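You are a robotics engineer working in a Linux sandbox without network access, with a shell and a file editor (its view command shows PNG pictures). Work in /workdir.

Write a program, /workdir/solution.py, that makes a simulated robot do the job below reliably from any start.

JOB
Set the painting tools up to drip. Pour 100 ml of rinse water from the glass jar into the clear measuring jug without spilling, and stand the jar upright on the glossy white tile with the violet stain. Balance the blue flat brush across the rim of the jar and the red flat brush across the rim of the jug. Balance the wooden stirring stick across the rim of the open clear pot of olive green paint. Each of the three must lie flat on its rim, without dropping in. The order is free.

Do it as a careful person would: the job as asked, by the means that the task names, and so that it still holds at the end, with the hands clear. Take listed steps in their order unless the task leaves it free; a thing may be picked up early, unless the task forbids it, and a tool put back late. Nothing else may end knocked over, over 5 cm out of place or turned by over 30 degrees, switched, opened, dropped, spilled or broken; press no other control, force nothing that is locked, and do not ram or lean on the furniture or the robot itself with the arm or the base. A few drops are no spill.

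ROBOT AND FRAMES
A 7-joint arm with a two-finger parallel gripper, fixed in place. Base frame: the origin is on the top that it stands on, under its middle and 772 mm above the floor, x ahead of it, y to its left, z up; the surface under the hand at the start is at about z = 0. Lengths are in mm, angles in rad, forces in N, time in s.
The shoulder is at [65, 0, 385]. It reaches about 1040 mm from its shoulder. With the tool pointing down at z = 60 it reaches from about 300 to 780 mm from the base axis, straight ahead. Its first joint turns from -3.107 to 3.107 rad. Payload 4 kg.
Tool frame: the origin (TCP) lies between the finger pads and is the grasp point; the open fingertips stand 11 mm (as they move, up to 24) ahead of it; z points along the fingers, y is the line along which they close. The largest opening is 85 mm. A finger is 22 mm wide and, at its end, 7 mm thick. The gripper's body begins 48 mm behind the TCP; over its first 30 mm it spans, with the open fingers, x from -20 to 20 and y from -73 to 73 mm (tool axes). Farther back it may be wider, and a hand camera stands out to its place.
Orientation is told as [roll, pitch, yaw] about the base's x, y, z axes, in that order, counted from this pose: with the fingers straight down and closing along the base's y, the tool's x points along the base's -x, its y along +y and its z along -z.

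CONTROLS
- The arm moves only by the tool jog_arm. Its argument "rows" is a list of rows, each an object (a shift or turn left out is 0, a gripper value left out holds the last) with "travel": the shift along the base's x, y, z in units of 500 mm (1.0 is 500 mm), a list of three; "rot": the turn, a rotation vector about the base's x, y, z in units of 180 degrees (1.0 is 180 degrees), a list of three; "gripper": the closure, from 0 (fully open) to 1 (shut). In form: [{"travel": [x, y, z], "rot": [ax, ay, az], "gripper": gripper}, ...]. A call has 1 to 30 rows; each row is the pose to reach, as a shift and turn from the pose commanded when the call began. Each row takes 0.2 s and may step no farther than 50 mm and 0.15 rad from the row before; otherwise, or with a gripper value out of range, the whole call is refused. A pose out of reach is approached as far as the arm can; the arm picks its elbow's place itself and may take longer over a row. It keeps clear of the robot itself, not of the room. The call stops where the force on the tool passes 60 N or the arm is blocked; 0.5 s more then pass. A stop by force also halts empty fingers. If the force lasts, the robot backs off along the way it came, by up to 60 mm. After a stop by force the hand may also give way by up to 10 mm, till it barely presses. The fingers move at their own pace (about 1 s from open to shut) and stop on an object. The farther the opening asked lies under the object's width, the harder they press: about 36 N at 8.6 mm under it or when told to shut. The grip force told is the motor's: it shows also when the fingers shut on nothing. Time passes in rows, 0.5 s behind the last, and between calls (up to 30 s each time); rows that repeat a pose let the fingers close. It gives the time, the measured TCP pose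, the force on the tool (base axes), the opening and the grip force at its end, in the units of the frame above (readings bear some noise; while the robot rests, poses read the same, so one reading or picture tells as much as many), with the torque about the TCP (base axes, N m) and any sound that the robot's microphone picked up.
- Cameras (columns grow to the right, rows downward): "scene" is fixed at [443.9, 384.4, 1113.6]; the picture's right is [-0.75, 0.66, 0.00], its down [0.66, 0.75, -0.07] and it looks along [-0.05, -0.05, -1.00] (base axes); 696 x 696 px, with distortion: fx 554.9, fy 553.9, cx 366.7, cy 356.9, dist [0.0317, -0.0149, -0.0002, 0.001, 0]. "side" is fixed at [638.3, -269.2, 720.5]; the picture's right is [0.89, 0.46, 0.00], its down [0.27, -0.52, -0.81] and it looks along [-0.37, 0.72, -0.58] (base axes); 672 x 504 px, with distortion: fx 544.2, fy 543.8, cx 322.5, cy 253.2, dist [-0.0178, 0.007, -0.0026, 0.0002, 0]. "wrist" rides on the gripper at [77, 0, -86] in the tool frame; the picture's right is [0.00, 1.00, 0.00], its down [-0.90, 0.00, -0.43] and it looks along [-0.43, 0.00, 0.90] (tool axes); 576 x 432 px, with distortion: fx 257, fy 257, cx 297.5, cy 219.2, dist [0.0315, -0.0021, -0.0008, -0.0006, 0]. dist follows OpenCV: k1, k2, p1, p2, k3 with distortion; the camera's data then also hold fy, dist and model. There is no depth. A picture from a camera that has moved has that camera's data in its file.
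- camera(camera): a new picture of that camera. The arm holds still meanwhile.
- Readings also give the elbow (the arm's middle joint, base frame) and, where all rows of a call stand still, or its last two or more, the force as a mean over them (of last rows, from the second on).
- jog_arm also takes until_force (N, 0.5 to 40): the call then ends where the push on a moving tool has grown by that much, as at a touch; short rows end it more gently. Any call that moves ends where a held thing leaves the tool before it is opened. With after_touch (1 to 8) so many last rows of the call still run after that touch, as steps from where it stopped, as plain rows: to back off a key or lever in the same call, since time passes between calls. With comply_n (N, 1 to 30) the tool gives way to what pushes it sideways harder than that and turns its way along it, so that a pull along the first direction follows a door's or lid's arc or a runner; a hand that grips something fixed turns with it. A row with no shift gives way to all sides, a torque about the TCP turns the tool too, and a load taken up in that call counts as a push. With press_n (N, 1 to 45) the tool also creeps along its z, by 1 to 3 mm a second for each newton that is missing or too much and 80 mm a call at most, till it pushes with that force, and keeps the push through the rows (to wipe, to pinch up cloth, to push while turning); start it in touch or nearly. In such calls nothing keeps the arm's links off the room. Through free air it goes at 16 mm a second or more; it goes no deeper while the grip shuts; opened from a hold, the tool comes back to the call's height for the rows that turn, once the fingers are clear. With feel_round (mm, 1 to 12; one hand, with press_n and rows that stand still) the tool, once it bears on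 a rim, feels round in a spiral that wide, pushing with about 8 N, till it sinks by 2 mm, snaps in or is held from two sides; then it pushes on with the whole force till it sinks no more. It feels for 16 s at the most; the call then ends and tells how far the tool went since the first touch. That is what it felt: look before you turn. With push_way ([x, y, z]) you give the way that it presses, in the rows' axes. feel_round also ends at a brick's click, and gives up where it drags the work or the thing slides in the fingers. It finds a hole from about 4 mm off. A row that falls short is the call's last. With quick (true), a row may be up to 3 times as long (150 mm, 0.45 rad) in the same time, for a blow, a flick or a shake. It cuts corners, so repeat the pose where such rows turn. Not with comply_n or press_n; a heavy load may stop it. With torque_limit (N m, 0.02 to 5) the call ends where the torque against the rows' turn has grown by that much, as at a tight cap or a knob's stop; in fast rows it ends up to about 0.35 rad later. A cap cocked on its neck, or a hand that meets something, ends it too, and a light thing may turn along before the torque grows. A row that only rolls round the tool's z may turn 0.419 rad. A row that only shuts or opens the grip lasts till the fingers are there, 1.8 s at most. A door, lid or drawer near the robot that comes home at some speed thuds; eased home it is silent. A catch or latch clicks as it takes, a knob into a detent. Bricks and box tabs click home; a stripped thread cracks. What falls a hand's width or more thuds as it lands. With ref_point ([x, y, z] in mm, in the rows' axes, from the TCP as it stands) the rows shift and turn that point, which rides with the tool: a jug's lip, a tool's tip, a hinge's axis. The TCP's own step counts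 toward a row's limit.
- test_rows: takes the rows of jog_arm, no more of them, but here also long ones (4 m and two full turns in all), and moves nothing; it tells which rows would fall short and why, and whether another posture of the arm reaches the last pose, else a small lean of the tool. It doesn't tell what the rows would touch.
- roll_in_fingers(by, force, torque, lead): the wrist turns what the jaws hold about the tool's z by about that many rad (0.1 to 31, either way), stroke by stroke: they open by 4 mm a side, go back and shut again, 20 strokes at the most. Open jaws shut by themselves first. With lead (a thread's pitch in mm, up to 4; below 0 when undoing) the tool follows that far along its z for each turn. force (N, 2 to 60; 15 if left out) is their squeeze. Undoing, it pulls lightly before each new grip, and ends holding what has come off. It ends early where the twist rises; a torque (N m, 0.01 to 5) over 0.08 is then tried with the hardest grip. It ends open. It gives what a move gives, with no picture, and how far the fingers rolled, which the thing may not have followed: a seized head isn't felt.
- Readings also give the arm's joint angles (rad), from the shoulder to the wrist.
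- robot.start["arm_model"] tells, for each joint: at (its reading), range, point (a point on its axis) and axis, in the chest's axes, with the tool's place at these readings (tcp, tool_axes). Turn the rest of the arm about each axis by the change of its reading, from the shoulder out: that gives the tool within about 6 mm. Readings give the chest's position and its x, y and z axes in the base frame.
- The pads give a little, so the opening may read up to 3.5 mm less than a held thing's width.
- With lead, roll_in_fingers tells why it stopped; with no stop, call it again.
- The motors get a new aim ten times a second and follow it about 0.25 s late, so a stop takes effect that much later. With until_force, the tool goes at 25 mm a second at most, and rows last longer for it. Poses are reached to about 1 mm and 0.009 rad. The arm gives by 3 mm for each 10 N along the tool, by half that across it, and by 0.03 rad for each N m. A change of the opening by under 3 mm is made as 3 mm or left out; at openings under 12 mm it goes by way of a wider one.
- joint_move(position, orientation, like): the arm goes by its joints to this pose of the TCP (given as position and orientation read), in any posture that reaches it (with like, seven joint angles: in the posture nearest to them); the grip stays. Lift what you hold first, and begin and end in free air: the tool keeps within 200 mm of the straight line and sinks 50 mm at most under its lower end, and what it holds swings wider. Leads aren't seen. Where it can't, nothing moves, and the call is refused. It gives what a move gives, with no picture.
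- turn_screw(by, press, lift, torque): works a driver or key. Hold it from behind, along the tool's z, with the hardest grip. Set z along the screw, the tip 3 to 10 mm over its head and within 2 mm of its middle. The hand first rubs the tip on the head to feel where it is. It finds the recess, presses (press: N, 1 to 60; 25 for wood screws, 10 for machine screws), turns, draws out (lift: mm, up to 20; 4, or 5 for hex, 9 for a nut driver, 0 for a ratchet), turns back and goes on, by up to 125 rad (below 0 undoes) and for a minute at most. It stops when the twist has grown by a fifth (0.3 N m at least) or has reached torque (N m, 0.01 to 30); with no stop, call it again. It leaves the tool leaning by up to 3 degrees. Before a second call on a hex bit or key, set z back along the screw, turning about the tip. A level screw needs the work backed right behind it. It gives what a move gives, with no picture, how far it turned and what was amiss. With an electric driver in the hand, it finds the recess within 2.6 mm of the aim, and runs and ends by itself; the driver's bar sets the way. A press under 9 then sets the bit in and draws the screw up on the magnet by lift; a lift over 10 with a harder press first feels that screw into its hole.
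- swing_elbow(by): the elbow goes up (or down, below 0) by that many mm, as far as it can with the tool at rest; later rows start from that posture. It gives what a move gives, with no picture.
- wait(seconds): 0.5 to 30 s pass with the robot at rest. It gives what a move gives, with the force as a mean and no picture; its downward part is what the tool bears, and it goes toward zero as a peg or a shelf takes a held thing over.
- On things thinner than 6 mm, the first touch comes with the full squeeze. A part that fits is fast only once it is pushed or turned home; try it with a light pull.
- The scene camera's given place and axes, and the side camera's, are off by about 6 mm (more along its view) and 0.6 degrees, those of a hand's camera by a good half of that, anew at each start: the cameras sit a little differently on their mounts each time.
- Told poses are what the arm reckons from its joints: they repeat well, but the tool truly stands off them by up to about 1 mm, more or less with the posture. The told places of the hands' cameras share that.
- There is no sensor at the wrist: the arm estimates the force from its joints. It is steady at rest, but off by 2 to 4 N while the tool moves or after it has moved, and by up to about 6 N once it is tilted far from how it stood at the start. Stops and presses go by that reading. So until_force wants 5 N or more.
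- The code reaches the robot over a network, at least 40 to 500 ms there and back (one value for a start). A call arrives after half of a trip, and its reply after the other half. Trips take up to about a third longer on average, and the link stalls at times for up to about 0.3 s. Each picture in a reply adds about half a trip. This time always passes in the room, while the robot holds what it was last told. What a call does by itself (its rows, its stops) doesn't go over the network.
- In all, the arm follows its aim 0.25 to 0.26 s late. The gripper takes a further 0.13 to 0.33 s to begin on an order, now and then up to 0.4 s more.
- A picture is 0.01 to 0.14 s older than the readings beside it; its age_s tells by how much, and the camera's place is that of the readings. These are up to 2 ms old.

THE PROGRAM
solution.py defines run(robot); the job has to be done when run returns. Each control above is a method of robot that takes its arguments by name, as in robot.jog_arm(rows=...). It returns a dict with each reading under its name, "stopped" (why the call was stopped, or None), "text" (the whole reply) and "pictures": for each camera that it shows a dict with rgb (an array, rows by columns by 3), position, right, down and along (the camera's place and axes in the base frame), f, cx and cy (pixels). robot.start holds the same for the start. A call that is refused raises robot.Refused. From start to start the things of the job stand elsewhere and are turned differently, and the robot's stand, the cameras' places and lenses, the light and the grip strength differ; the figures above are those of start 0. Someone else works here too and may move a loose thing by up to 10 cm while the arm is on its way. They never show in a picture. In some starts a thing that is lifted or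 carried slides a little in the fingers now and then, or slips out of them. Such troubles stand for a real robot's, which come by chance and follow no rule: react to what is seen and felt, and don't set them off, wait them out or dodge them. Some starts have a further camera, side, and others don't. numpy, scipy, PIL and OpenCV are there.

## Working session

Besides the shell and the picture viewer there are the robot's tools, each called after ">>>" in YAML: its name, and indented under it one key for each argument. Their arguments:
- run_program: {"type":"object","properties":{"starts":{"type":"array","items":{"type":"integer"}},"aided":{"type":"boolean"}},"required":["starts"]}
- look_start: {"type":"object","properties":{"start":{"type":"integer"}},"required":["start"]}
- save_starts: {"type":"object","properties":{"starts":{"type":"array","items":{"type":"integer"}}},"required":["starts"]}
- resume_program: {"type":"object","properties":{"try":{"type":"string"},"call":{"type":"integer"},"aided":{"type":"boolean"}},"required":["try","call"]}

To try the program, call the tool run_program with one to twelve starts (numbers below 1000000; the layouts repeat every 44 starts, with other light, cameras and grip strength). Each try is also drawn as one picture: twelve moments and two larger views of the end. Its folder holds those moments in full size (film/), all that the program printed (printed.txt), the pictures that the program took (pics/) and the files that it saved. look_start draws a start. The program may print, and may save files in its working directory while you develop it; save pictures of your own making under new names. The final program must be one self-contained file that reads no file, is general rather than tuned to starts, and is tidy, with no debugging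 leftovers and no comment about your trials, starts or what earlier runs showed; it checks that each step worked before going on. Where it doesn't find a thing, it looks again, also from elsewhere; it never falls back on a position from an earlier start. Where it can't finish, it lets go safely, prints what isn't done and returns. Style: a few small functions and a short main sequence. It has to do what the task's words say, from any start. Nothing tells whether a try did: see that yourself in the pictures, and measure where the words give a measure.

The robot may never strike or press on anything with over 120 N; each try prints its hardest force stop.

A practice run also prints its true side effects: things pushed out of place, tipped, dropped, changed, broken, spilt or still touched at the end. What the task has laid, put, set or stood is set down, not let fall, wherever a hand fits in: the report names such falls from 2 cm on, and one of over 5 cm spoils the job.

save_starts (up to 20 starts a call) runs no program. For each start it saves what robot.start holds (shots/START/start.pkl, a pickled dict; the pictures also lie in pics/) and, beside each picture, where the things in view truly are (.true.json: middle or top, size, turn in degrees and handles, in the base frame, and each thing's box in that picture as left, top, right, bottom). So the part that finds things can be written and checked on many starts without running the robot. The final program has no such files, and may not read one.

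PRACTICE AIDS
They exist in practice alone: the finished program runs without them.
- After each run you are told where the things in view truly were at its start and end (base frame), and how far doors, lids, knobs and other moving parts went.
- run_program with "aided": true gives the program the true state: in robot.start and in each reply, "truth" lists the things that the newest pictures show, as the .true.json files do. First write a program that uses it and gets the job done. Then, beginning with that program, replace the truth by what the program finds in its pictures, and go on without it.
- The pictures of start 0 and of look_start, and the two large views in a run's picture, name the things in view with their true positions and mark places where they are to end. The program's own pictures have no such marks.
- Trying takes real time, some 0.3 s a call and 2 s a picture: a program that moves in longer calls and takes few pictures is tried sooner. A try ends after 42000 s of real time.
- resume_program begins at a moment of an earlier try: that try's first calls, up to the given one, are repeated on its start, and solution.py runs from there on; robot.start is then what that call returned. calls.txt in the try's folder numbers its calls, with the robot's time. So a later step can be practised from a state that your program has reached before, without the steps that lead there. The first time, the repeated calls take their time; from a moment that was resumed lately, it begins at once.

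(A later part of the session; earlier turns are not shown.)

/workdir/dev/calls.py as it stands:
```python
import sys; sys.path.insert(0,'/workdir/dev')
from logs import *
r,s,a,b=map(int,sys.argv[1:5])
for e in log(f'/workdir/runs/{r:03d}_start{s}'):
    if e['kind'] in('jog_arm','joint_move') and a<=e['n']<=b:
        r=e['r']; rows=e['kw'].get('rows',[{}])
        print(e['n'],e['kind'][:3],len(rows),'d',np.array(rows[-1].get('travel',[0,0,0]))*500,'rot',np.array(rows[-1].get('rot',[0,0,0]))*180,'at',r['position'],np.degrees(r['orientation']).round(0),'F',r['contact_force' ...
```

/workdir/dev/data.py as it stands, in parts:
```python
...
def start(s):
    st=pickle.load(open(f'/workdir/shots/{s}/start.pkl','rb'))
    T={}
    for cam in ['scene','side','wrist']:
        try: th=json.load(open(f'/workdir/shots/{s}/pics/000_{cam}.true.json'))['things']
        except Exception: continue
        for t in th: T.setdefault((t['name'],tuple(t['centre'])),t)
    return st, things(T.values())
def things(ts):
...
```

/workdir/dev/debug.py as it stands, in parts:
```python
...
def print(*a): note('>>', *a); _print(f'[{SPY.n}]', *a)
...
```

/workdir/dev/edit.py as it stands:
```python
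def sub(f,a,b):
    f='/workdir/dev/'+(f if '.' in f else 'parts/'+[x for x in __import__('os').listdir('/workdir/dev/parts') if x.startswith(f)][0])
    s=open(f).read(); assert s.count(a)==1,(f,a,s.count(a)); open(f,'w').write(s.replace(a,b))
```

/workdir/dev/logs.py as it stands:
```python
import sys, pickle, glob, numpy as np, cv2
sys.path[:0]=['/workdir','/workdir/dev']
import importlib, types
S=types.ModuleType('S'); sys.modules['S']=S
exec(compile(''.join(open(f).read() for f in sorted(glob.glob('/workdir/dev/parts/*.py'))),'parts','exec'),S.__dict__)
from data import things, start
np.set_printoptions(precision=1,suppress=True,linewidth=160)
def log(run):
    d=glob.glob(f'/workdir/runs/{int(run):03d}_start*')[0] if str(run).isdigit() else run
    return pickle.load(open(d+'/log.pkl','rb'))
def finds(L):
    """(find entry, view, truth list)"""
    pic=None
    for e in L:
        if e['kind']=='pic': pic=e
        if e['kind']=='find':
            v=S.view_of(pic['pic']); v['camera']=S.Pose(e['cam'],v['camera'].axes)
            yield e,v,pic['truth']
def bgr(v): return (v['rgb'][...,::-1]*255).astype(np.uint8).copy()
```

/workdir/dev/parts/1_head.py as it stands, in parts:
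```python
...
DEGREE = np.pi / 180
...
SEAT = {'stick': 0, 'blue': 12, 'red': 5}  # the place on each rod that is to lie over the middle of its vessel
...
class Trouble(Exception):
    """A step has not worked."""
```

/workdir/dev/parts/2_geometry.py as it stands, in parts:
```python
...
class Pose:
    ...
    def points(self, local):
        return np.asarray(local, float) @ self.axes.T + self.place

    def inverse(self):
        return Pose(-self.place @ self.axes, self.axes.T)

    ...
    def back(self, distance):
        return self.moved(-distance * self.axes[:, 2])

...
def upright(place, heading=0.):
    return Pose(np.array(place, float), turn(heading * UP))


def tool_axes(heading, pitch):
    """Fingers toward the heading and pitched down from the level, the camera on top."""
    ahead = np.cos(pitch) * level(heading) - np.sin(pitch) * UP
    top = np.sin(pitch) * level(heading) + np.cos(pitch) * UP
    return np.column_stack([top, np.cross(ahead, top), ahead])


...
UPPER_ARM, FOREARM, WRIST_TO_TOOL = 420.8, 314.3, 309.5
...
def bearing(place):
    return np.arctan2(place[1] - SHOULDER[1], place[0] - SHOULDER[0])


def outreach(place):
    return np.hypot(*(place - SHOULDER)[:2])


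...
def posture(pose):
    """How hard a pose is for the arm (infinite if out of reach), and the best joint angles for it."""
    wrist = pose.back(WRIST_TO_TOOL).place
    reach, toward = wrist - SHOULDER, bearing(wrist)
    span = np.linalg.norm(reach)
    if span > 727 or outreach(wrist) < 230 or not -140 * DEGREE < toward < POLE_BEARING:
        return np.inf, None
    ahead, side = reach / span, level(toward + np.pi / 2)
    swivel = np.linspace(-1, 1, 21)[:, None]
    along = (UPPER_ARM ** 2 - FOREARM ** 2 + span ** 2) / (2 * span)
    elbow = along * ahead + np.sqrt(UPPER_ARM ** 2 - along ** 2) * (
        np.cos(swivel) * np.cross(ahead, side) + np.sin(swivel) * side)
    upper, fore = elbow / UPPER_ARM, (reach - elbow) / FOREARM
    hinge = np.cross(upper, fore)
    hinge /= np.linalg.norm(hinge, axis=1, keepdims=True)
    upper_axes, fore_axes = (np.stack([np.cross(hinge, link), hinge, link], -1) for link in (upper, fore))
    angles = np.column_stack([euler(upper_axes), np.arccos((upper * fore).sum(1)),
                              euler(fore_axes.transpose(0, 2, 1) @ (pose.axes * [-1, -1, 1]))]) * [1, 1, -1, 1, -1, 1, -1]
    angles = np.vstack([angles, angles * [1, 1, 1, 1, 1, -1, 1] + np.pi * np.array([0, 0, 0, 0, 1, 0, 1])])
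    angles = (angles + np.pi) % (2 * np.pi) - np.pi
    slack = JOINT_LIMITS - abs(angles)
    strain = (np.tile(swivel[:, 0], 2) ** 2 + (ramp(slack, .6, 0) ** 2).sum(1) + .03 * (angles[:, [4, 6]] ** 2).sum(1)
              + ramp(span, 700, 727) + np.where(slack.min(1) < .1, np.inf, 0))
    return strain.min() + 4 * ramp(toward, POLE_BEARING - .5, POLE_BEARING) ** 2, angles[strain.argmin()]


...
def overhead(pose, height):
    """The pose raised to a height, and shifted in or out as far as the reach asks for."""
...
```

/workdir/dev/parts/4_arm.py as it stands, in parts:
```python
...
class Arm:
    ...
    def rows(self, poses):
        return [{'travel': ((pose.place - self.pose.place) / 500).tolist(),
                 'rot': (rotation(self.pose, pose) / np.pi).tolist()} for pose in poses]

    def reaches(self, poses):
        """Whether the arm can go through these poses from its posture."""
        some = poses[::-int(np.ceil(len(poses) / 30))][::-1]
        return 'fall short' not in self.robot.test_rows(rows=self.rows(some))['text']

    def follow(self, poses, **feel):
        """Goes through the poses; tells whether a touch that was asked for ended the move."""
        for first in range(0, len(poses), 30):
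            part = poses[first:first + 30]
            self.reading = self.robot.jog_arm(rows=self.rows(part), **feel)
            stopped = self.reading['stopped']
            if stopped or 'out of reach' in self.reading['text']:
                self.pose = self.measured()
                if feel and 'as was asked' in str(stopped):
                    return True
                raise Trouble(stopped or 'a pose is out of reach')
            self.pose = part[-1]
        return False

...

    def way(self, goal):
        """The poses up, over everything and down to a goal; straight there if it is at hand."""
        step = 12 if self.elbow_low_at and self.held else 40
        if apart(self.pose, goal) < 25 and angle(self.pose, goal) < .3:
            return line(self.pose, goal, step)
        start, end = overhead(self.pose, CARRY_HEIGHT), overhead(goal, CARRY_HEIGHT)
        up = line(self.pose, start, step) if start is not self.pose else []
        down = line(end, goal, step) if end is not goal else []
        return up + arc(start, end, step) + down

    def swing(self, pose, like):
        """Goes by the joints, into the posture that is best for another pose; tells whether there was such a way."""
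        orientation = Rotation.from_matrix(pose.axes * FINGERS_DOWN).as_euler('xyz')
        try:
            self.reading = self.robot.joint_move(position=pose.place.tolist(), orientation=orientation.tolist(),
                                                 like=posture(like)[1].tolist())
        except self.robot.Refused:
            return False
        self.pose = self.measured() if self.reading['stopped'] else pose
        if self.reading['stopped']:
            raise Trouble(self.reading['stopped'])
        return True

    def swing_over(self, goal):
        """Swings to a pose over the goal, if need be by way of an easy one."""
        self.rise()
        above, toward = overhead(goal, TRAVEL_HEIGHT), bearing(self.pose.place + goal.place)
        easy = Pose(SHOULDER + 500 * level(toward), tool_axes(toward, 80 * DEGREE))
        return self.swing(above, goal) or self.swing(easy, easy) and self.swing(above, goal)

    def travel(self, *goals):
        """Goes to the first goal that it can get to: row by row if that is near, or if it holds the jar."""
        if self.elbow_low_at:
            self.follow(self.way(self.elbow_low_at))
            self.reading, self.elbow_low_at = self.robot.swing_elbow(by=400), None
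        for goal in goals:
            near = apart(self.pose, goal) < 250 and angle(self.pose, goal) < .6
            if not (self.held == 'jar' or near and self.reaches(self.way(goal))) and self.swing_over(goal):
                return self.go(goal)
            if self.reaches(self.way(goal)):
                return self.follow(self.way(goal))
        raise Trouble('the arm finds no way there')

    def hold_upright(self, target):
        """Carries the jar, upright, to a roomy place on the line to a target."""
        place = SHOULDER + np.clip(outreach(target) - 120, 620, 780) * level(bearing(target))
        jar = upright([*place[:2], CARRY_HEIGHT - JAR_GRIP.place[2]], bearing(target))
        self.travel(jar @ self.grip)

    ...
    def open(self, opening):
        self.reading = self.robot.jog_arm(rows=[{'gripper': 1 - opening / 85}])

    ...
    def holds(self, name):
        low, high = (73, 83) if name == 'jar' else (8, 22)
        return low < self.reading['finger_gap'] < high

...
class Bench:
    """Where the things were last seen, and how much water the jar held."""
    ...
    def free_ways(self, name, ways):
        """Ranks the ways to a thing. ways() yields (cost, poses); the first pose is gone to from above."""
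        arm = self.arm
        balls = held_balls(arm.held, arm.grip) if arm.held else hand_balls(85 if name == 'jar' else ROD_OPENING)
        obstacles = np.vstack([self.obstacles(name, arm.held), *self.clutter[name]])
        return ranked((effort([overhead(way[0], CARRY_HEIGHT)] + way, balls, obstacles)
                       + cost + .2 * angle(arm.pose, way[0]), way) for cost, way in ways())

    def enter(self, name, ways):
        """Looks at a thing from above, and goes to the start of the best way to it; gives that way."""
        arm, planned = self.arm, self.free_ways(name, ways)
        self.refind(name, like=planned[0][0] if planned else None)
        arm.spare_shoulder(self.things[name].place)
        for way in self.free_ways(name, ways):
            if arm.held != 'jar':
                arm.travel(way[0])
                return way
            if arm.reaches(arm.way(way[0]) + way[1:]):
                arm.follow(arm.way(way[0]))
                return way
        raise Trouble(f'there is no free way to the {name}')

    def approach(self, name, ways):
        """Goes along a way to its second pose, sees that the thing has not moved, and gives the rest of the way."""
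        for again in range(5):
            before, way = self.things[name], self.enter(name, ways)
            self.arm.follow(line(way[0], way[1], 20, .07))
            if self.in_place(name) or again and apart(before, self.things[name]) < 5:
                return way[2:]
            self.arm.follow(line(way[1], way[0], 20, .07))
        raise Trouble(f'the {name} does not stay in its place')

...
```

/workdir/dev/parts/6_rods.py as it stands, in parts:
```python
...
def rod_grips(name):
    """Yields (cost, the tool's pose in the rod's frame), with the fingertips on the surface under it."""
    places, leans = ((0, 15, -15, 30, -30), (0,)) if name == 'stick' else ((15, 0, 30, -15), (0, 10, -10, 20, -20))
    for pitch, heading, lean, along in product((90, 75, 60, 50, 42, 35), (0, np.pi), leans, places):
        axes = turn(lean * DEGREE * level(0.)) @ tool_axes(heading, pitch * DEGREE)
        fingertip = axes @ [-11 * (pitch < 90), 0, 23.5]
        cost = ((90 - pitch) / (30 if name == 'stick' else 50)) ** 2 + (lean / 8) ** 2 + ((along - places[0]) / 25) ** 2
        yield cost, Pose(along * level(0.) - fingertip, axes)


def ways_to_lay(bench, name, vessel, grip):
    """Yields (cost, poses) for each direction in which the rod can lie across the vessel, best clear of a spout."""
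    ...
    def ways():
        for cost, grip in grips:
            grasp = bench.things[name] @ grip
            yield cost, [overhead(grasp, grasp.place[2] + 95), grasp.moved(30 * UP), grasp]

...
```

```bash
cd /workdir/dev; cat > /tmp/b.py <<'E'
import sys; sys.path.insert(0,'/workdir/dev')
from logs import *
from S import *
E={}
for r in (15,16):
  for d in sorted(glob.glob(f'/workdir/runs/{r:03d}_start*')):
    s=int(d.split('start')[1]); _,T=start(s%44)
    for e in log(d):
        if e['kind']=='find' and e['name'] in SEAT and e['got'] and e['near'][0][2]<5 and e['reach'] in(110,130):
            t=upright([*T[e['name']][0],0],T[e['name']][1]); o=t.inverse().points(e['got'][0])
            if np.hypot(*o[:2])<10: E.setdefault((e['name'],e['reach']),[]).append(o[:2])
for k,v in sorted(E.items()): v=np.array(v); print(k,len(v),'mean',v.mean(0),'sd',v.std(0),'max',abs(v).max(0))
class R:
    def __init__(s,st): s.start=st
for s,jar,g in ((1,[96.9,282.4,8],[10.6,.6,25.5]),(7,[141,318.6,8],[10.5,0,25.5])):
    st,T=start(s); b=Bench(R(st)); b.things={k:upright([*p,0],y) for k,(p,y) in T.items()}; b.things['jar']=upright(jar); b.clutter={'jar':[]}
    b.arm.held,b.arm.grip='blue',Pose(np.array(g),tool_axes(np.pi,75*DEGREE))
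    for w in b.free_ways('jar',lambda: ways_to_lay(b,'blue','jar',b.arm.grip))[:14]:
        p=w[0]; wr=p.back(WRIST_TO_TOOL).place; print(s,'az %4.0f'%np.degrees(np.arctan2(p.axes[1,2],p.axes[0,2])),'wrist r %.0f b %.0f'%(outreach(wr),np.degrees(bearing(wr))),'strain %.1f %.1f'%(posture(overhead(p,250))[0],posture(p)[0]),posture(p)[1])
E
python /tmp/b.py; python calls.py 16 89 151 160 | cut -c1-200; python calls.py 16 95 132 140 | cut -c1-200; grep -h "short" ../runs/016_start*/trace.txt | sed 's/.*(row [0-9]*: //; s/; short.*//' | sort | uniq -c
```

```text
('blue', 110) 23 mean [1.4 0.8] sd [2.2 1.1] max [4.8 2.9]
('blue', 130) 25 mean [0.5 0.5] sd [1.1 1.1] max [3.  2.8]
('red', 110) 27 mean [3.7 0.5] sd [1.8 1.4] max [6.2 4. ]
('red', 130) 28 mean [1.6 0.7] sd [1.3 1.3] max [3.7 4. ]
('stick', 110) 19 mean [-0.9  0. ] sd [1.2 1.1] max [3.9 1.9]
('stick', 130) 23 mean [-0.4  0.3] sd [1.  1.1] max [2.2 2.3]
1 az -165 wrist r 324 b 70 strain 0.3 0.4 [ 1.   0.4 -0.2  2.2 -0.2  0.7  2.3]
1 az  180 wrist r 306 b 68 strain 0.3 0.5 [ 1.   0.4 -0.2  2.3 -0.3  0.6  2.2]
1 az  165 wrist r 286 b 67 strain 0.4 0.6 [ 1.   0.4 -0.3  2.3 -0.4  0.5  2. ]
1 az -150 wrist r 339 b 72 strain 0.3 0.4 [ 1.1  0.5 -0.2  2.2 -0.1  0.7  2.5]
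1 az -135 wrist r 351 b 75 strain 0.3 0.4 [ 1.   0.5 -0.4  2.1  0.1  0.8  2.5]
1 az -120 wrist r 359 b 78 strain 0.6 0.6 [ 0.9  0.5 -0.6  2.1  0.2  0.8  2.5]
1 az  -60 wrist r 350 b 90 strain 2.1 2.1 [ 1.9  0.5  0.4  2.1 -0.1  0.8 -2.5]
1 az  -45 wrist r 338 b 93 strain 2.6 2.7 [ 1.8  0.5  0.2  2.2  0.1  0.7 -2.5]
1 az -105 wrist r 363 b 81 strain 0.9 0.9 [ 0.9  0.6 -0.7  2.1  0.4  0.9  2.6]
1 az  -90 wrist r 363 b 84 strain 1.3 1.3 [ 2.   0.6  0.7  2.1 -0.4  0.9 -2.6]
1 az  -30 wrist r 323 b 96 strain 3.2 3.3 [ 1.8  0.4  0.2  2.2  0.2  0.7 -2.3]
1 az  -75 wrist r 359 b 87 strain 1.6 1.7 [ 2.   0.5  0.6  2.1 -0.2  0.8 -2.5]
1 az  -15 wrist r 305 b 97 strain 3.7 3.8 [ 1.9  0.4  0.2  2.3  0.3  0.6 -2.2]
1 az   -0 wrist r 285 b 98 strain 4.0 4.2 [ 1.9  0.4  0.3  2.3  0.4  0.5 -2. ]
7 az -165 wrist r 374 b 65 strain 0.2 0.2 [ 1.   0.5 -0.2  2.1 -0.2  0.8  2.4]
7 az  180 wrist r 356 b 63 strain 0.2 0.3 [ 0.9  0.5 -0.2  2.1 -0.2  0.7  2.2]
7 az -150 wrist r 388 b 67 strain 0.2 0.2 [ 0.9  0.5 -0.4  2.   0.   0.8  2.4]
7 az -135 wrist r 398 b 70 strain 0.3 0.3 [ 0.8  0.6 -0.5  2.   0.2  0.9  2.4]
7 az  165 wrist r 337 b 62 strain 0.2 0.3 [ 0.9  0.5 -0.2  2.2 -0.3  0.6  2. ]
7 az  150 wrist r 317 b 62 strain 0.3 0.4 [ 0.9  0.4 -0.2  2.2 -0.4  0.5  1.8]
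7 az  135 wrist r 296 b 63 strain 0.3 0.5 [ 0.9  0.4 -0.2  2.3 -0.4  0.4  1.6]
7 az  120 wrist r 278 b 64 strain 0.4 0.6 [ 0.9  0.4 -0.3  2.4 -0.4  0.3  1.3]
7 az  -75 wrist r 399 b 81 strain 0.8 0.8 [ 1.8  0.6  0.5  2.  -0.2  0.9 -2.5]
7 az  -90 wrist r 405 b 78 strain 0.6 0.6 [ 1.8  0.6  0.7  2.  -0.4  1.  -2.5]
7 az  -60 wrist r 389 b 84 strain 1.0 1.0 [ 1.7  0.5  0.4  2.  -0.   0.8 -2.4]
7 az -120 wrist r 405 b 73 strain 0.4 0.4 [ 0.8  0.6 -0.7  2.   0.4  0.9  2.5]
7 az  -45 wrist r 375 b 86 strain 1.2 1.3 [ 1.7  0.5  0.2  2.1  0.2  0.8 -2.4]
7 az  -30 wrist r 358 b 88 strain 1.5 1.6 [ 1.7  0.5  0.2  2.1  0.2  0.7 -2.2]
151 jog 5 d [ 0.  0. 70.] rot [0. 0. 0.] at [320.9, 272.8, 95.0] [ 0. 15. 48.] F [-1.6, 0.5, -0.5] q [ 1.3  1.   0.9  1.8 -0.8  1.  -2.4] el [148. 344. 611.]  
154 jog 10 d [-139.6  -46.5  134.5] rot [  0.3  -0.9 -25. ] at [181.7, 224.9, 228.8] [-0. 14. 23.] F [-1.1, -0.1, 2.1] q [ 1.9  0.7  1.4  2.2 -0.7  1.2 -2.8] el [ -5. 256. 712.]  
158 jog 2 d [ 0.  0. 80.] rot [0. 0. 0.] at [181.4, 225.5, 259.2] [-0. 14. 23.] F [-0.4, 0.7, 0.7] q [ 1.9  0.6  1.4  2.2 -0.6  1.2 -2.9] el [-11. 228. 732.]  OOR
160 jog 2 d [ 0.   0.  50.8] rot [0. 0. 0.] at [181.6, 225.6, 260.3] [-0. 14. 23.] F [-0.2, 0.9, 1.1] q [ 1.9  0.6  1.4  2.2 -0.6  1.2 -2.9] el [-11. 227. 732.]  OOR
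132 jog 5 d [ 0.  0. 70.] rot [0. 0. 0.] at [320.9, 198.6, 96.1] [ 0. 15. 48.] F [1.5, 0.4, -1.2] q [ 1.1  0.8  0.6  2.  -0.6  0.7 -2.4] el [213. 275. 664.]  
135 jog 10 d [-104.4   48.2  134.4] rot [  0.5  -0.9 -31.8] at [216.0, 246.2, 229.5] [ 0. 14. 16.] F [1.4, 0.3, 1.2] q [ 1.7  0.6  1.2  2.1 -0.7  1.1 -3. ] el [ 46. 243. 728.]  
139 jog 2 d [ 0.  0. 80.] rot [0. 0. 0.] at [216.7, 246.4, 310.2] [ 0. 14. 16.] F [1.0, 1.5, -1.1] q [ 1.9  0.6  1.6  2.  -0.6  1.5 -2.9] el [ -5. 245. 721.]  
     11 the arm would meet the robot's body
```

```bash
cd /workdir/dev; cp -r parts /tmp/parts_bak_2; cat > /tmp/e3.py <<'E'
import sys; sys.path.insert(0,'/workdir/dev')
from edit import sub
sub('2',"        return np.inf, None\n","        return np.inf, np.zeros(7)\n")
s=open('/workdir/dev/parts/4_arm.py').read()
a=s.index('    def reaches('); b=s.index('    def follow(')
s=s[:a]+s[b:]
a=s.index('    def swing(self'); 
s=s[:a]+'''    def can_take(self, way):
        """Whether the arm can get to the start of a way, and all along it, from its posture."""
        poses = self.route(way[0]) + way[1:]
        some = poses[::-int(np.ceil(len(poses) / 30))][::-1]
        return 'fall short' not in self.robot.test_rows(rows=self.rows(some))['text']

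'''+s[a:]
a=s.index('    def travel(self'); b=s.index('    def hold_upright(')
s=s[:a]+'''    def start_on(self, ways):
        """Goes to the start of the first way that it can take, and gives that way. The jar is never swung."""
        for way in ways[:40]:
            alike = abs(posture(way[0])[1] - self.reading['joint angles']).max() < .8
            if self.held != 'jar' and not (alike and self.can_take(way)):
                self.swing_over(way[0])
            if self.can_take(way):
                self.follow(self.route(way[0]))
                return way
        raise Trouble('the arm finds no free way')

    def travel(self, *goals):
        """Goes to the first of the goals that it can get to."""
        if self.elbow_low_at:
            self.follow(self.route(self.elbow_low_at))
            self.reading, self.elbow_low_at = self.robot.swing_elbow(by=400), None
        self.start_on([[goal] for goal in goals])

'''+s[b:]
s=s.replace('def way(self, goal)','def route(self, goal)')
s=s.replace('''        return self.swing(above, goal) or self.swing(easy, easy) and self.swing(above, goal)''','''        if not self.swing(above, goal) and self.swing(easy, easy):
            self.swing(above, goal)''')
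a=s.index("        for way in self.free_ways(name, ways):\n            if arm.held != 'jar':"); b=s.index('    def approach(')
s=s[:a]+"        return arm.start_on(self.free_ways(name, ways))\n\n"+s[b:]
s=s.replace("else (8, 22)","else (8, 27)")
open('/workdir/dev/parts/4_arm.py','w').write(s)
sub('6',"(15, 0, 30, -15)","(15, 0, -15)")
sub('t_plan2.py',"arm.way(","arm.route(")
E
python /tmp/e3.py; grep -n "reaches\|\.way(" parts/*.py; (python t_plan3.py 1 7 8 20 35 12 14 13 > /tmp/a.txt 2>&1 &  python t_plan3.py 22 24 27 29 31 34 36 39 > /tmp/b.txt 2>&1; wait); cat /tmp/a.txt /tmp/b.txt | cut -c1-140
```

```text
 1 views  7 [12, 12] | blue 117 p75/  0 lay 14 v10 | stick  55 p90/  0 lay 24 v22 | red  11 p49/-10 lay  3 v 7
 7 views  9 [12, 12] | blue 106 p75/  0 lay 19 v15 | stick  60 p90/  0 lay 24 v24 | red  27 p59/-10 lay  5 v12
 8 views  9 [12, 12] | blue 106 p75/  0 lay 17 v15 | stick  49 p75/  0 lay  9 v21 | red  20 p59/-10 lay  5 v12
20 views  6 [10, 16] | blue 105 p75/  0 lay 11 v20 | stick  36 p90/  0 lay 24 v27 | red  13 p41/-10 lay  3 v 4
35 views  6 [10, 19] | blue 111 p75/  0 lay 10 v20 | stick  45 p75/  0 lay 13 v21 | red   6 p46/-20 lay  2 v 4
12 views  7 [19, 11] | blue  30 p42/  0 lay  3 v 7 | stick  49 p90/  0 lay 24 v25 | red  39 p72/-10 lay 21 v24
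14 views  7 [18, 11] | blue  26 p42/  0 lay  3 v 6 | stick  33 p75/  0 lay 24 v20 | red  27 p72/-10 lay 24 v28
13 views  6 [17, 11] | blue  28 p42/  0 lay  3 v 7 | stick  60 p90/  0 lay 24 v20 | red  12 p65/-20 lay 13 v17
22 views  6 [19, 10] | blue   2 p34/ 10 lay  1 v 5 | stick  37 p90/  0 lay 24 v22 | red  24 p72/-10 lay 24 v29
24 views  7 [20, 11] | blue  18 p42/  0 lay  1 v 6 | stick  33 p90/  0 lay 24 v25 | red  27 p70/-20 lay 14 v19
27 views  6 [19, 11] | blue  18 p35/  0 lay  3 v 5 | stick  55 p90/  0 lay 24 v22 | red  24 p72/-10 lay 14 v20
29 views  7 [21, 11] | blue  21 p42/  0 lay  2 v 5 | stick  44 p90/  0 lay 24 v26 | red  20 p70/-20 lay 15 v21
31 views  6 [19, 9] | blue  22 p42/  0 lay  3 v 5 | stick  35 p90/  0 lay 24 v25 | red  36 p72/-10 lay 18 v21
34 views  6 [19, 9] | blue  26 p42/  0 lay  3 v 6 | stick  47 p75/  0 lay 24 v23 | red  24 p72/-10 lay 17 v21
36 views  6 [20, 10] | blue  18 p35/  0 lay  3 v 5 | stick  38 p90/  0 lay 24 v23 | red  15 p65/-20 lay 17 v23
39 views  6 [16, 11] | blue  18 p42/  0 lay  2 v 5 | stick  42 p90/  0 lay 24 v23 | red  39 p72/-10 lay 16 v19
```

```bash
cd /workdir; ls dev dev/parts; wc -l dev/parts/*; ls runs | tail -20
```

```text
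dev:
base.py
build.sh
calls.py
cam.py
crops.py
data.py
debug.py
edit.py
fdata.py
g2.py
g3.py
gauge.pkl
gauges.py
kin_test.py
logs.py
mont.py
parts
polar.py
red20.pkl
ring.py
showfinds.py
summ.py
summ2.py
t_bear.py
t_far.py
t_find.py
t_flow.py
t_flow2.py
t_gauge.py
t_jar.py
t_jt.py
t_jug.py
t_load.py
t_plan.py
t_plan2.py
t_plan3.py
t_red.py
t_red2.py
t_red3.py
t_rim.py
t_scene.py
t_unwrap.py
torque.py
trial_dry.py
trial_elbow.py
trial_spill.py
vis.py
waters.pkl

dev/parts:
1_head.py
2_geometry.py
3_vision.py
4_arm.py
5_jar.py
6_rods.py
7_main.py
   30 dev/parts/1_head.py
  190 dev/parts/2_geometry.py
  181 dev/parts/3_vision.py
  274 dev/parts/4_arm.py
  162 dev/parts/5_jar.py
   68 dev/parts/6_rods.py
   61 dev/parts/7_main.py
  966 total
015_start18
015_start20
015_start22
015_start23
015_start35
015_start36
015_start42
015_start43
016_start110
016_start112
016_start114
016_start119
016_start121
016_start123
016_start124
016_start89
016_start91
016_start94
016_start95
016_start96
```

```bash
cd /workdir; cat dev/parts/1_head.py dev/parts/2_geometry.py dev/parts/3_vision.py
```

```text
"""Pours 100 ml from the jar into the jug, stands the jar on the tile, and lays the two
brushes and the stick across their rims. Lengths are in mm, volumes in ml."""
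from contextlib import suppress
from dataclasses import dataclass
from itertools import cycle, islice, product

import cv2
import numpy as np
from scipy.ndimage import map_coordinates
from scipy.optimize import brentq, minimize
from scipy.spatial.transform import Rotation

AMOUNT = 100
UP = np.array([0., 0., 1.])
DEGREE = np.pi / 180
TRAVEL_HEIGHT, CARRY_HEIGHT = 310, 250
JAR_PITCH, ROD_OPENING = 35 * DEGREE, 30

# The things, each in its own frame: the origin under its middle, x toward the jug's spout or a brush's head.
TOP = {'jar': 100, 'jug': 145, 'pot': 54, 'tile': 8, 'stick': 3, 'blue': 16, 'red': 16}
BULK = {'jar': [(0, 0, 40)], 'jug': [(0, 0, 59), (-90, 62, 12)], 'pot': [(0, 0, 34)], 'tile': [(0, 0, 90)],
        'stick': [(-70, 70, 9)], 'blue': [(-90, 90, 10)], 'red': [(-90, 90, 10)]}
SEAT = {'stick': 0, 'blue': 12, 'red': 5}  # the place on each rod that is to lie over the middle of its vessel
JAR_BORE, JAR_MOUTH, JAR_RIM, JAR_DEPTH = 37., 33.5, 37.2, 94.


class Trouble(Exception):
    """A step has not worked."""


# ---------------------------------------------------------------- geometry and reach

@dataclass
class Pose:
    place: np.ndarray
    axes: np.ndarray

    def __matmul__(self, other):
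        return Pose(self.points(other.place), self.axes @ other.axes)

    def points(self, local):
        return np.asarray(local, float) @ self.axes.T + self.place

    def inverse(self):
        return Pose(-self.place @ self.axes, self.axes.T)

    def moved(self, shift):
        return Pose(self.place + shift, self.axes)

    def back(self, distance):
        return self.moved(-distance * self.axes[:, 2])

    @property
    def heading(self):
        return np.arctan2(self.axes[1, 0], self.axes[0, 0])


def turn(vector):
    return Rotation.from_rotvec(vector).as_matrix()


def level(heading):
    return np.array([np.cos(heading), np.sin(heading), 0. * heading])


def upright(place, heading=0.):
    return Pose(np.array(place, float), turn(heading * UP))


def tool_axes(heading, pitch):
    """Fingers toward the heading and pitched down from the level, the camera on top."""
    ahead = np.cos(pitch) * level(heading) - np.sin(pitch) * UP
    top = np.sin(pitch) * level(heading) + np.cos(pitch) * UP
    return np.column_stack([top, np.cross(ahead, top), ahead])


def ramp(values, low, high):
    return np.clip((values - low) / (high - low), 0, 1)


SHOULDER = np.array([60., 0., 385.])
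UPPER_ARM, FOREARM, WRIST_TO_TOOL = 420.8, 314.3, 309.5
JOINT_LIMITS = np.array([3.05, 2.2, 3.05, 2.53, 2.2, 2.04, 3.05])
POLE_BEARING = 100 * DEGREE  # turned farther, the arm would meet the camera's pole
STAND = [(15, -30, 15, 110, 105, 100), (110, -125, 110, 205, 10, 100), (-80, 205, 110, 205, 10, 100),
         (-80, -125, 110, -125, 10, 100), (60, 0, 60, 0, 70, 460), (-52, 167, -52, 167, 45, 2000)]


def bearing(place):
    return np.arctan2(place[1] - SHOULDER[1], place[0] - SHOULDER[0])


def outreach(place):
    return np.hypot(*(place - SHOULDER)[:2])


def apart(one, other):
    return np.hypot(*(one.place - other.place)[:2])


def rotation(start, end):
    return Rotation.from_matrix(end.axes @ start.axes.T).as_rotvec()


def angle(one, other):
    return np.linalg.norm(rotation(one, other))


def line(start, end, step=40., swing=.12, count=1):
    """Poses on the straight way from one pose to another."""
    shift, vector = end.place - start.place, rotation(start, end)
    count = int(np.ceil(max(count, np.linalg.norm(shift) / step, np.linalg.norm(vector) / swing)))
    return [Pose(start.place + share * shift, turn(share * vector) @ start.axes)
            for share in np.arange(1, count + 1) / count]


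def arc(start, end, step=40., swing=.12):
    """Poses on a way on which the wrist goes round the shoulder, not past it."""
    wrists = [pose.back(WRIST_TO_TOOL).place for pose in (start, end)]
    radii, bearings = np.transpose([(outreach(wrist), bearing(wrist)) for wrist in wrists])
    poses = []
    for share, pose in zip(np.linspace(0, 1, 61), [start] + line(start, end, count=60)):
        wrist = SHOULDER + np.interp(share, [0, 1], radii) * level(np.interp(share, [0, 1], bearings))
        poses.append(pose.moved((wrist - pose.back(WRIST_TO_TOOL).place) * [1, 1, 0]))
    stride = max(np.linalg.norm(np.diff([pose.place for pose in poses], axis=0), axis=1).max() / step,
                 angle(start, end) / 60 / swing, 1 / 60)
    return poses[:0:-max(int(1 / stride), 1)][::-1]


def posture(pose):
    """How hard a pose is for the arm (infinite if out of reach), and the best joint angles for it."""
    wrist = pose.back(WRIST_TO_TOOL).place
    reach, toward = wrist - SHOULDER, bearing(wrist)
    span = np.linalg.norm(reach)
    if span > 727 or outreach(wrist) < 230 or not -140 * DEGREE < toward < POLE_BEARING:
        return np.inf, np.zeros(7)
    ahead, side = reach / span, level(toward + np.pi / 2)
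    swivel = np.linspace(-1, 1, 21)[:, None]
    along = (UPPER_ARM ** 2 - FOREARM ** 2 + span ** 2) / (2 * span)
    elbow = along * ahead + np.sqrt(UPPER_ARM ** 2 - along ** 2) * (
        np.cos(swivel) * np.cross(ahead, side) + np.sin(swivel) * side)
    upper, fore = elbow / UPPER_ARM, (reach - elbow) / FOREARM
    hinge = np.cross(upper, fore)
    hinge /= np.linalg.norm(hinge, axis=1, keepdims=True)
    upper_axes, fore_axes = (np.stack([np.cross(hinge, link), hinge, link], -1) for link in (upper, fore))
    angles = np.column_stack([euler(upper_axes), np.arccos((upper * fore).sum(1)),
                              euler(fore_axes.transpose(0, 2, 1) @ (pose.axes * [-1, -1, 1]))]) * [1, 1, -1, 1, -1, 1, -1]
    angles = np.vstack([angles, angles * [1, 1, 1, 1, 1, -1, 1] + np.pi * np.array([0, 0, 0, 0, 1, 0, 1])])
    angles = (angles + np.pi) % (2 * np.pi) - np.pi
    slack = JOINT_LIMITS - abs(angles)
    strain = (np.tile(swivel[:, 0], 2) ** 2 + (ramp(slack, .6, 0) ** 2).sum(1) + .03 * (angles[:, [4, 6]] ** 2).sum(1)
              + ramp(span, 700, 727) + np.where(slack.min(1) < .1, np.inf, 0))
    return strain.min() + 4 * ramp(toward, POLE_BEARING - .5, POLE_BEARING) ** 2, angles[strain.argmin()]


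def euler(axes):
    """The turns about z, y and z that make up each of these orientations."""
    return np.column_stack([np.arctan2(axes[:, 1, 2], axes[:, 0, 2]), np.arccos(np.clip(axes[:, 2, 2], -1, 1)),
                            np.arctan2(axes[:, 2, 1], -axes[:, 2, 0])])


def overhead(pose, height):
    """The pose raised to a height, and shifted in or out as far as the reach asks for."""
    if pose.place[2] > height - 1:
        return pose
    raised, outward = pose.moved((height - pose.place[2]) * UP), level(bearing(pose.back(WRIST_TO_TOOL).place))
    options = (raised.moved(shift * outward) for shift in (0, -30, 30, -60, 60, -120, -200))
    return next((option for option in options if posture(option)[0] < 3), raised)


def overload(pose):
    """The cost of holding the jar so far out that the shoulder nears its limit."""
    return (max(outreach(pose.back(180).place) - 720, 0) / 25) ** 2


def hand_balls(opening):
    """Balls (x, y, z, radius) in the tool frame that cover the hand."""
    half = opening / 2
    tip = [(x, half + 3, z, 5) for x in (-7, 0, 7) for z in (9, 19)]
    side = np.array(tip + [(0, half + 6, -10, 13), (0, half + 19, -30, 14), (0, half / 2 + 36, -48, 14),
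                           (0, half / 5 + 52, -70, 14), (58, 28, -156, 28)])
    middle = [(0, 0, -80, 33), (0, 0, -125, 42), (0, 0, -180, 42), (0, 0, -240, 45), (0, 0, -310, 55),
              (-42, 0, -103, 24), (84, 0, -100, 22)]
    return np.vstack([side, side * [1, -1, 1, 1], middle])


def held_balls(name, grip):
    """Balls in the tool frame that cover the hand and the thing that it holds with this grip."""
    if name == 'jar':
        opening, middles = 80, [31 * level(a) + z * UP for a in np.arange(12) * np.pi / 6 for z in (9, 50, 91)]
    else:
        opening, middles = ROD_OPENING, [(x, 0, 9) for x in np.linspace(*BULK[name][0][:2], 11)]
    return np.vstack([hand_balls(opening), np.column_stack([grip.inverse().points(middles), [10] * len(middles)])])


def clearance(pose, balls, obstacles):
    """The least gap between the balls and obstacles, which are upright slabs (x0, y0, x1, y1, radius, top)."""
    middles = pose.points(balls[:, :3])[:, None]
    start, run = obstacles[:, :2], obstacles[:, 2:4] - obstacles[:, :2]
    offset = middles[..., :2] - start
    share = np.clip((offset * run).sum(-1) / ((run * run).sum(-1) + 1e-9), 0, 1)
    beside = np.linalg.norm(offset - share[..., None] * run, axis=-1) - obstacles[:, 4]
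    return (np.hypot(np.maximum(beside, 0), np.maximum(middles[..., 2] - obstacles[:, 5], 0)) - balls[:, 3:]).min()


def effort(way, balls, obstacles):
    """The cost of going through some poses: strain on the arm and nearness to obstacles."""
    strain = max(posture(pose)[0] for pose in way)
    if strain == np.inf:
        return strain
    steps = way[:1] + [pose for start, end in zip(way, way[1:]) for pose in line(start, end, 30, .3)]
    gap = min(clearance(pose, balls, obstacles) for pose in steps)
    return strain + 4 * ramp(gap, 25, 0) ** 2 - 5 * min(gap, 0) if gap > -3 else np.inf


def ranked(options):
    """The feasible ones of some (cost, plan) pairs, the cheapest first."""
    return [plan for cost, plan in sorted(options, key=lambda option: option[0]) if cost < np.inf]


# ---------------------------------------------------------------- pictures

def view_of(picture, shift=0.):
    """A picture without its colour cast, from 0 to 1, with its camera's place corrected by a shift."""
    rgb = picture['rgb'].astype(np.float32) + 1
    cast = rgb / rgb.mean(2, keepdims=True)
    cast = np.median(cast[abs(cast - 1).max(2) < .2], 0)
    camera = Pose(np.add(picture['position'], shift), np.transpose([picture[k] for k in ('right', 'down', 'along')]))
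    return dict(picture, camera=camera, rgb=np.minimum(rgb * cast.max() / cast / 256, 1), hidden=np.zeros(rgb.shape[:2]))


def project(view, points):
    """The columns and rows at which points are seen."""
    rays = view['camera'].inverse().points(points)
    x, y = np.moveaxis(np.clip(rays[..., :2] / np.maximum(rays[..., 2:], 1), -2, 2), -1, 0)
    k1, k2, p1, p2, k3 = view['dist']
    r2 = x * x + y * y
    gain = 1 + r2 * (k1 + r2 * (k2 + r2 * k3))
    column = view['cx'] + view['f'] * (x * gain + 2 * p1 * x * y + p2 * (r2 + 2 * x * x))
    row = view['cy'] + view['fy'] * (y * gain + 2 * p2 * x * y + p1 * (r2 + 2 * y * y))
    return np.stack([column, row], -1).astype(np.float32)


def silhouette(view, outline):
    """The pixels that lie within an outline."""
    return cv2.fillPoly(np.zeros(view['rgb'].shape[:2]), [np.int32(project(view, outline))], 1)


def square(half, step):
    """A level grid of points round the origin."""
    ticks = step * np.arange(-(half // step), half // step + 1.)
    return np.stack(np.meshgrid(ticks, ticks, 0., indexing='ij'), -1)[:, :, 0]


def detect(view, cue, grid):
    """How strongly a cue shows at each point of a grid; nothing where it is out of sight."""
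    pixels = project(view, grid)
    found = cue(cv2.remap(view['rgb'], pixels, None, cv2.INTER_LINEAR, borderMode=cv2.BORDER_REPLICATE))
    found[cv2.remap(view['hidden'], pixels, None, cv2.INTER_NEAREST, borderValue=1) > 0] = 0
    return found


def tint(hue, spread, palest, deepest=1.):
    def cue(rgb):
        h, s, v = cv2.split(cv2.cvtColor(rgb, cv2.COLOR_RGB2HSV))
        return (ramp(abs((h - hue + 180) % 360 - 180), spread, spread / 2) * ramp(s, palest / 2, palest)
                * ramp(s, deepest * 1.3, deepest) * ramp(v, .1, .25))
    return cue


def white(rgb):
    return ramp(rgb.min(2), .3, .9)


def violet(rgb):
    """Even a trace of violet on a white ground, which is all that overexposure leaves."""
    red, green, blue = cv2.split(cv2.GaussianBlur(rgb, (0, 0), 1))
    return ramp(np.minimum(red, blue) - green, .004, .025) * ramp(cv2.blur(rgb.min(2), (35, 35)), .55, .75)


def edges(rgb):
    """Edge directions as vectors of twice their angle, alike for faint and strong edges."""
    along_x, along_y = np.gradient(cv2.GaussianBlur(np.log(rgb.mean(2) + .05), (0, 0), .8))
    return doubled(along_x, along_y) / (cv2.GaussianBlur(along_x ** 2 + along_y ** 2, (0, 0), 1) + .008 ** 2)[..., None]


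def doubled(x, y):
    return np.dstack([x * x - y * y, 2 * x * y])


def disc(radius):
    return lambda x, y: np.hypot(x, y) - radius


def box(start, end, half_width):
    return lambda x, y: np.maximum(np.maximum(start - x, x - end), abs(y) - half_width)


def jug_rim(x, y):
    return np.hypot(x, y) - 57.5 - 13.5 * np.exp(-(np.arctan2(y, x) / .33) ** 2)


# For each thing: the turn in degrees after which it looks the same, the score that counts as seen,
# and its parts as (height, cue, signed distance from the part's outline, weight).
BRISTLES = (6, tint(35, 16, .3), box(70, 97, 11), .3)
SQUARE, SLAT = box(-75, 75, 75), box(-75, 75, 9)
LOOKS = {
    'jar': (0, .5, [(100, edges, disc(35.3), .6), (3, edges, disc(38), .25), (40, tint(175, 50, .08, .3), disc(37), .15)]),
    'jug': (360, .4, [(145, edges, jug_rim, .55), (3, edges, disc(48), .3), (137, edges, box(-91, -50, 10), .15)]),
    'pot': (0, .4, [(46, tint(71, 11, .25), disc(33), 1)]),
    'tile': (90, .25, [(8, white, SQUARE, .25), (8, edges, SQUARE, .35), (8, violet, disc(15), .4)]),
    'stain': (0, .15, [(8, violet, disc(15), 1)]),
    'stick': (180, .42, [(3, tint(45, 40, .1, .45), SLAT, .35), (3, white, SLAT, .3), (3, edges, SLAT, .35)]),
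    'blue': (360, .5, [(8, tint(223, 24, .35), box(-93, 40, 6.5), .7), BRISTLES]),
    'red': (360, .5, [(8, tint(0, 24, .4), box(-93, 40, 6.5), .7), BRISTLES]),
}
TEMPLATE_HALF = 110


def template(cue, outline, heading, step):
    x, y, _ = np.moveaxis(square(TEMPLATE_HALF, step) @ turn(heading * UP), -1, 0)
    distance = outline(x, y)
    if cue is edges:
        band = np.exp(-(distance / 2.5) ** 2)[..., None]
        return np.float32(band * doubled(*np.gradient(distance, step)) / band.sum())
    inside = ramp(distance, step / 2, -step / 2)
    around = (distance < 10) - inside
    return np.float32(inside / inside.sum() - around / around.sum())


def sightings(name, view, near, reach, step=1, swing=180, swing_step=8):
    """Yields (score, pose) of the best matches of a thing within reach of a pose and at its height."""
    period, _, parts = LOOKS[name]
    count = min(swing, period / 2) // swing_step
    grid = near.place + square(reach + TEMPLATE_HALF, step)
    maps = [np.float32(detect(view, cue, grid + height * UP)) for height, cue, _, _ in parts]
    best, headings = -np.inf, 0.
    for heading in near.heading + DEGREE * swing_step * np.arange(-count, count + 1):
        score = sum(weight * cv2.matchTemplate(found, template(cue, outline, heading, step), cv2.TM_CCORR)
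                    for found, (_, cue, outline, weight) in zip(maps, parts))
        best, headings = np.maximum(best, score), np.where(score > best, heading, headings)
    places = near.place + square(reach, step)
    while True:
        peak = np.unravel_index(best.argmax(), best.shape)
        yield best[peak], upright(places[peak], headings[peak])
        best[np.linalg.norm(places - places[peak], axis=-1) < 80] = -1


def find(name, view, near, reach):
    """How well a picture shows a thing (over 1 is beyond doubt), and its pose."""
    _, rough = next(sightings(name, view, near, reach))
    score, pose = next(sightings(name, view, rough, 12, swing=6, swing_step=1))
    return score / LOOKS[name][1], pose


def ring(radius, count=180):
    return radius * level(np.arange(count) * 2 * np.pi / count).T


def fit_ring(view, shade, steps, guess, rise):
    """The middle of the circle, within `rise` above and below a pose, where a shade changes most.
    Steps holds a (radius, rating of the shade's fall from inside to outside) for each edge."""
    half = 1.2 * np.linalg.norm(guess.place - view['camera'].place) / view['f']

    def shades(middles, radius):
        pixels = project(view, middles[..., None, :] + ring(radius) @ guess.axes.T)
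        return map_coordinates(shade, [pixels[..., 1], pixels[..., 0]], order=1, mode='nearest')

    def misfit(middles):
        falls = [rating(shades(middles, radius - half) - shades(middles, radius + half)) for radius, rating in steps]
        return -np.tanh(np.nan_to_num(falls, nan=.3)).mean((0, -1))

    layers = [guess.place + square(8, 1).reshape(-1, 3) + z * UP for z in np.arange(-rise, rise + 1, 1.5)]
    starts = sorted((layer[misfit(layer).argmin()] for layer in layers), key=misfit)[:8]
    fits = [minimize(misfit, start, method='Nelder-Mead', tol=.01, options={'initial_simplex': start + np.eye(4, 3) / 2})
            for start in starts]
    best = min(fits, key=lambda fit: fit.fun)
    if best.fun > -.35:
        raise Trouble('the rim of the jar or the edge of its water cannot be seen')
    return best.x


def jar_rim(view, jar):
    """The middle of the rim of the jar, whose pose is roughly known."""
    shade = np.log(cv2.GaussianBlur(view['rgb'], (0, 0), .6).mean(2) + .04) / .35
    return fit_ring(view, shade, [(JAR_RIM, np.abs), (JAR_MOUTH, np.negative)], jar @ upright(TOP['jar'] * UP), 12)


def water_surface(view, rim):
    """The middle of the water's surface, which is bluer than the bare wall, as seen through the jar's mouth."""
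    red, _, blue = cv2.split(cv2.GaussianBlur(view['rgb'], (0, 0), .8) + .04)
    shade = np.where(silhouette(view, rim + ring(JAR_MOUTH - 1.5)), np.log(blue / red) / .05, np.nan)
    return fit_ring(view, shade, [(JAR_BORE, np.positive)], upright(rim - 52 * UP), 36)


def clutter(view, near):
    """Obstacles for the teal spin painter, as far as it is seen round a place."""
    grid = near * [1, 1, 0] + 25 * UP + square(150, 3)
    teal = cv2.medianBlur(np.uint8(detect(view, tint(175, 30, .4), grid) > .5), 3)
    return [(x, y, x, y, 2, 72) for x, y, _ in grid[::2, ::2][teal[::2, ::2] > 0]]
```

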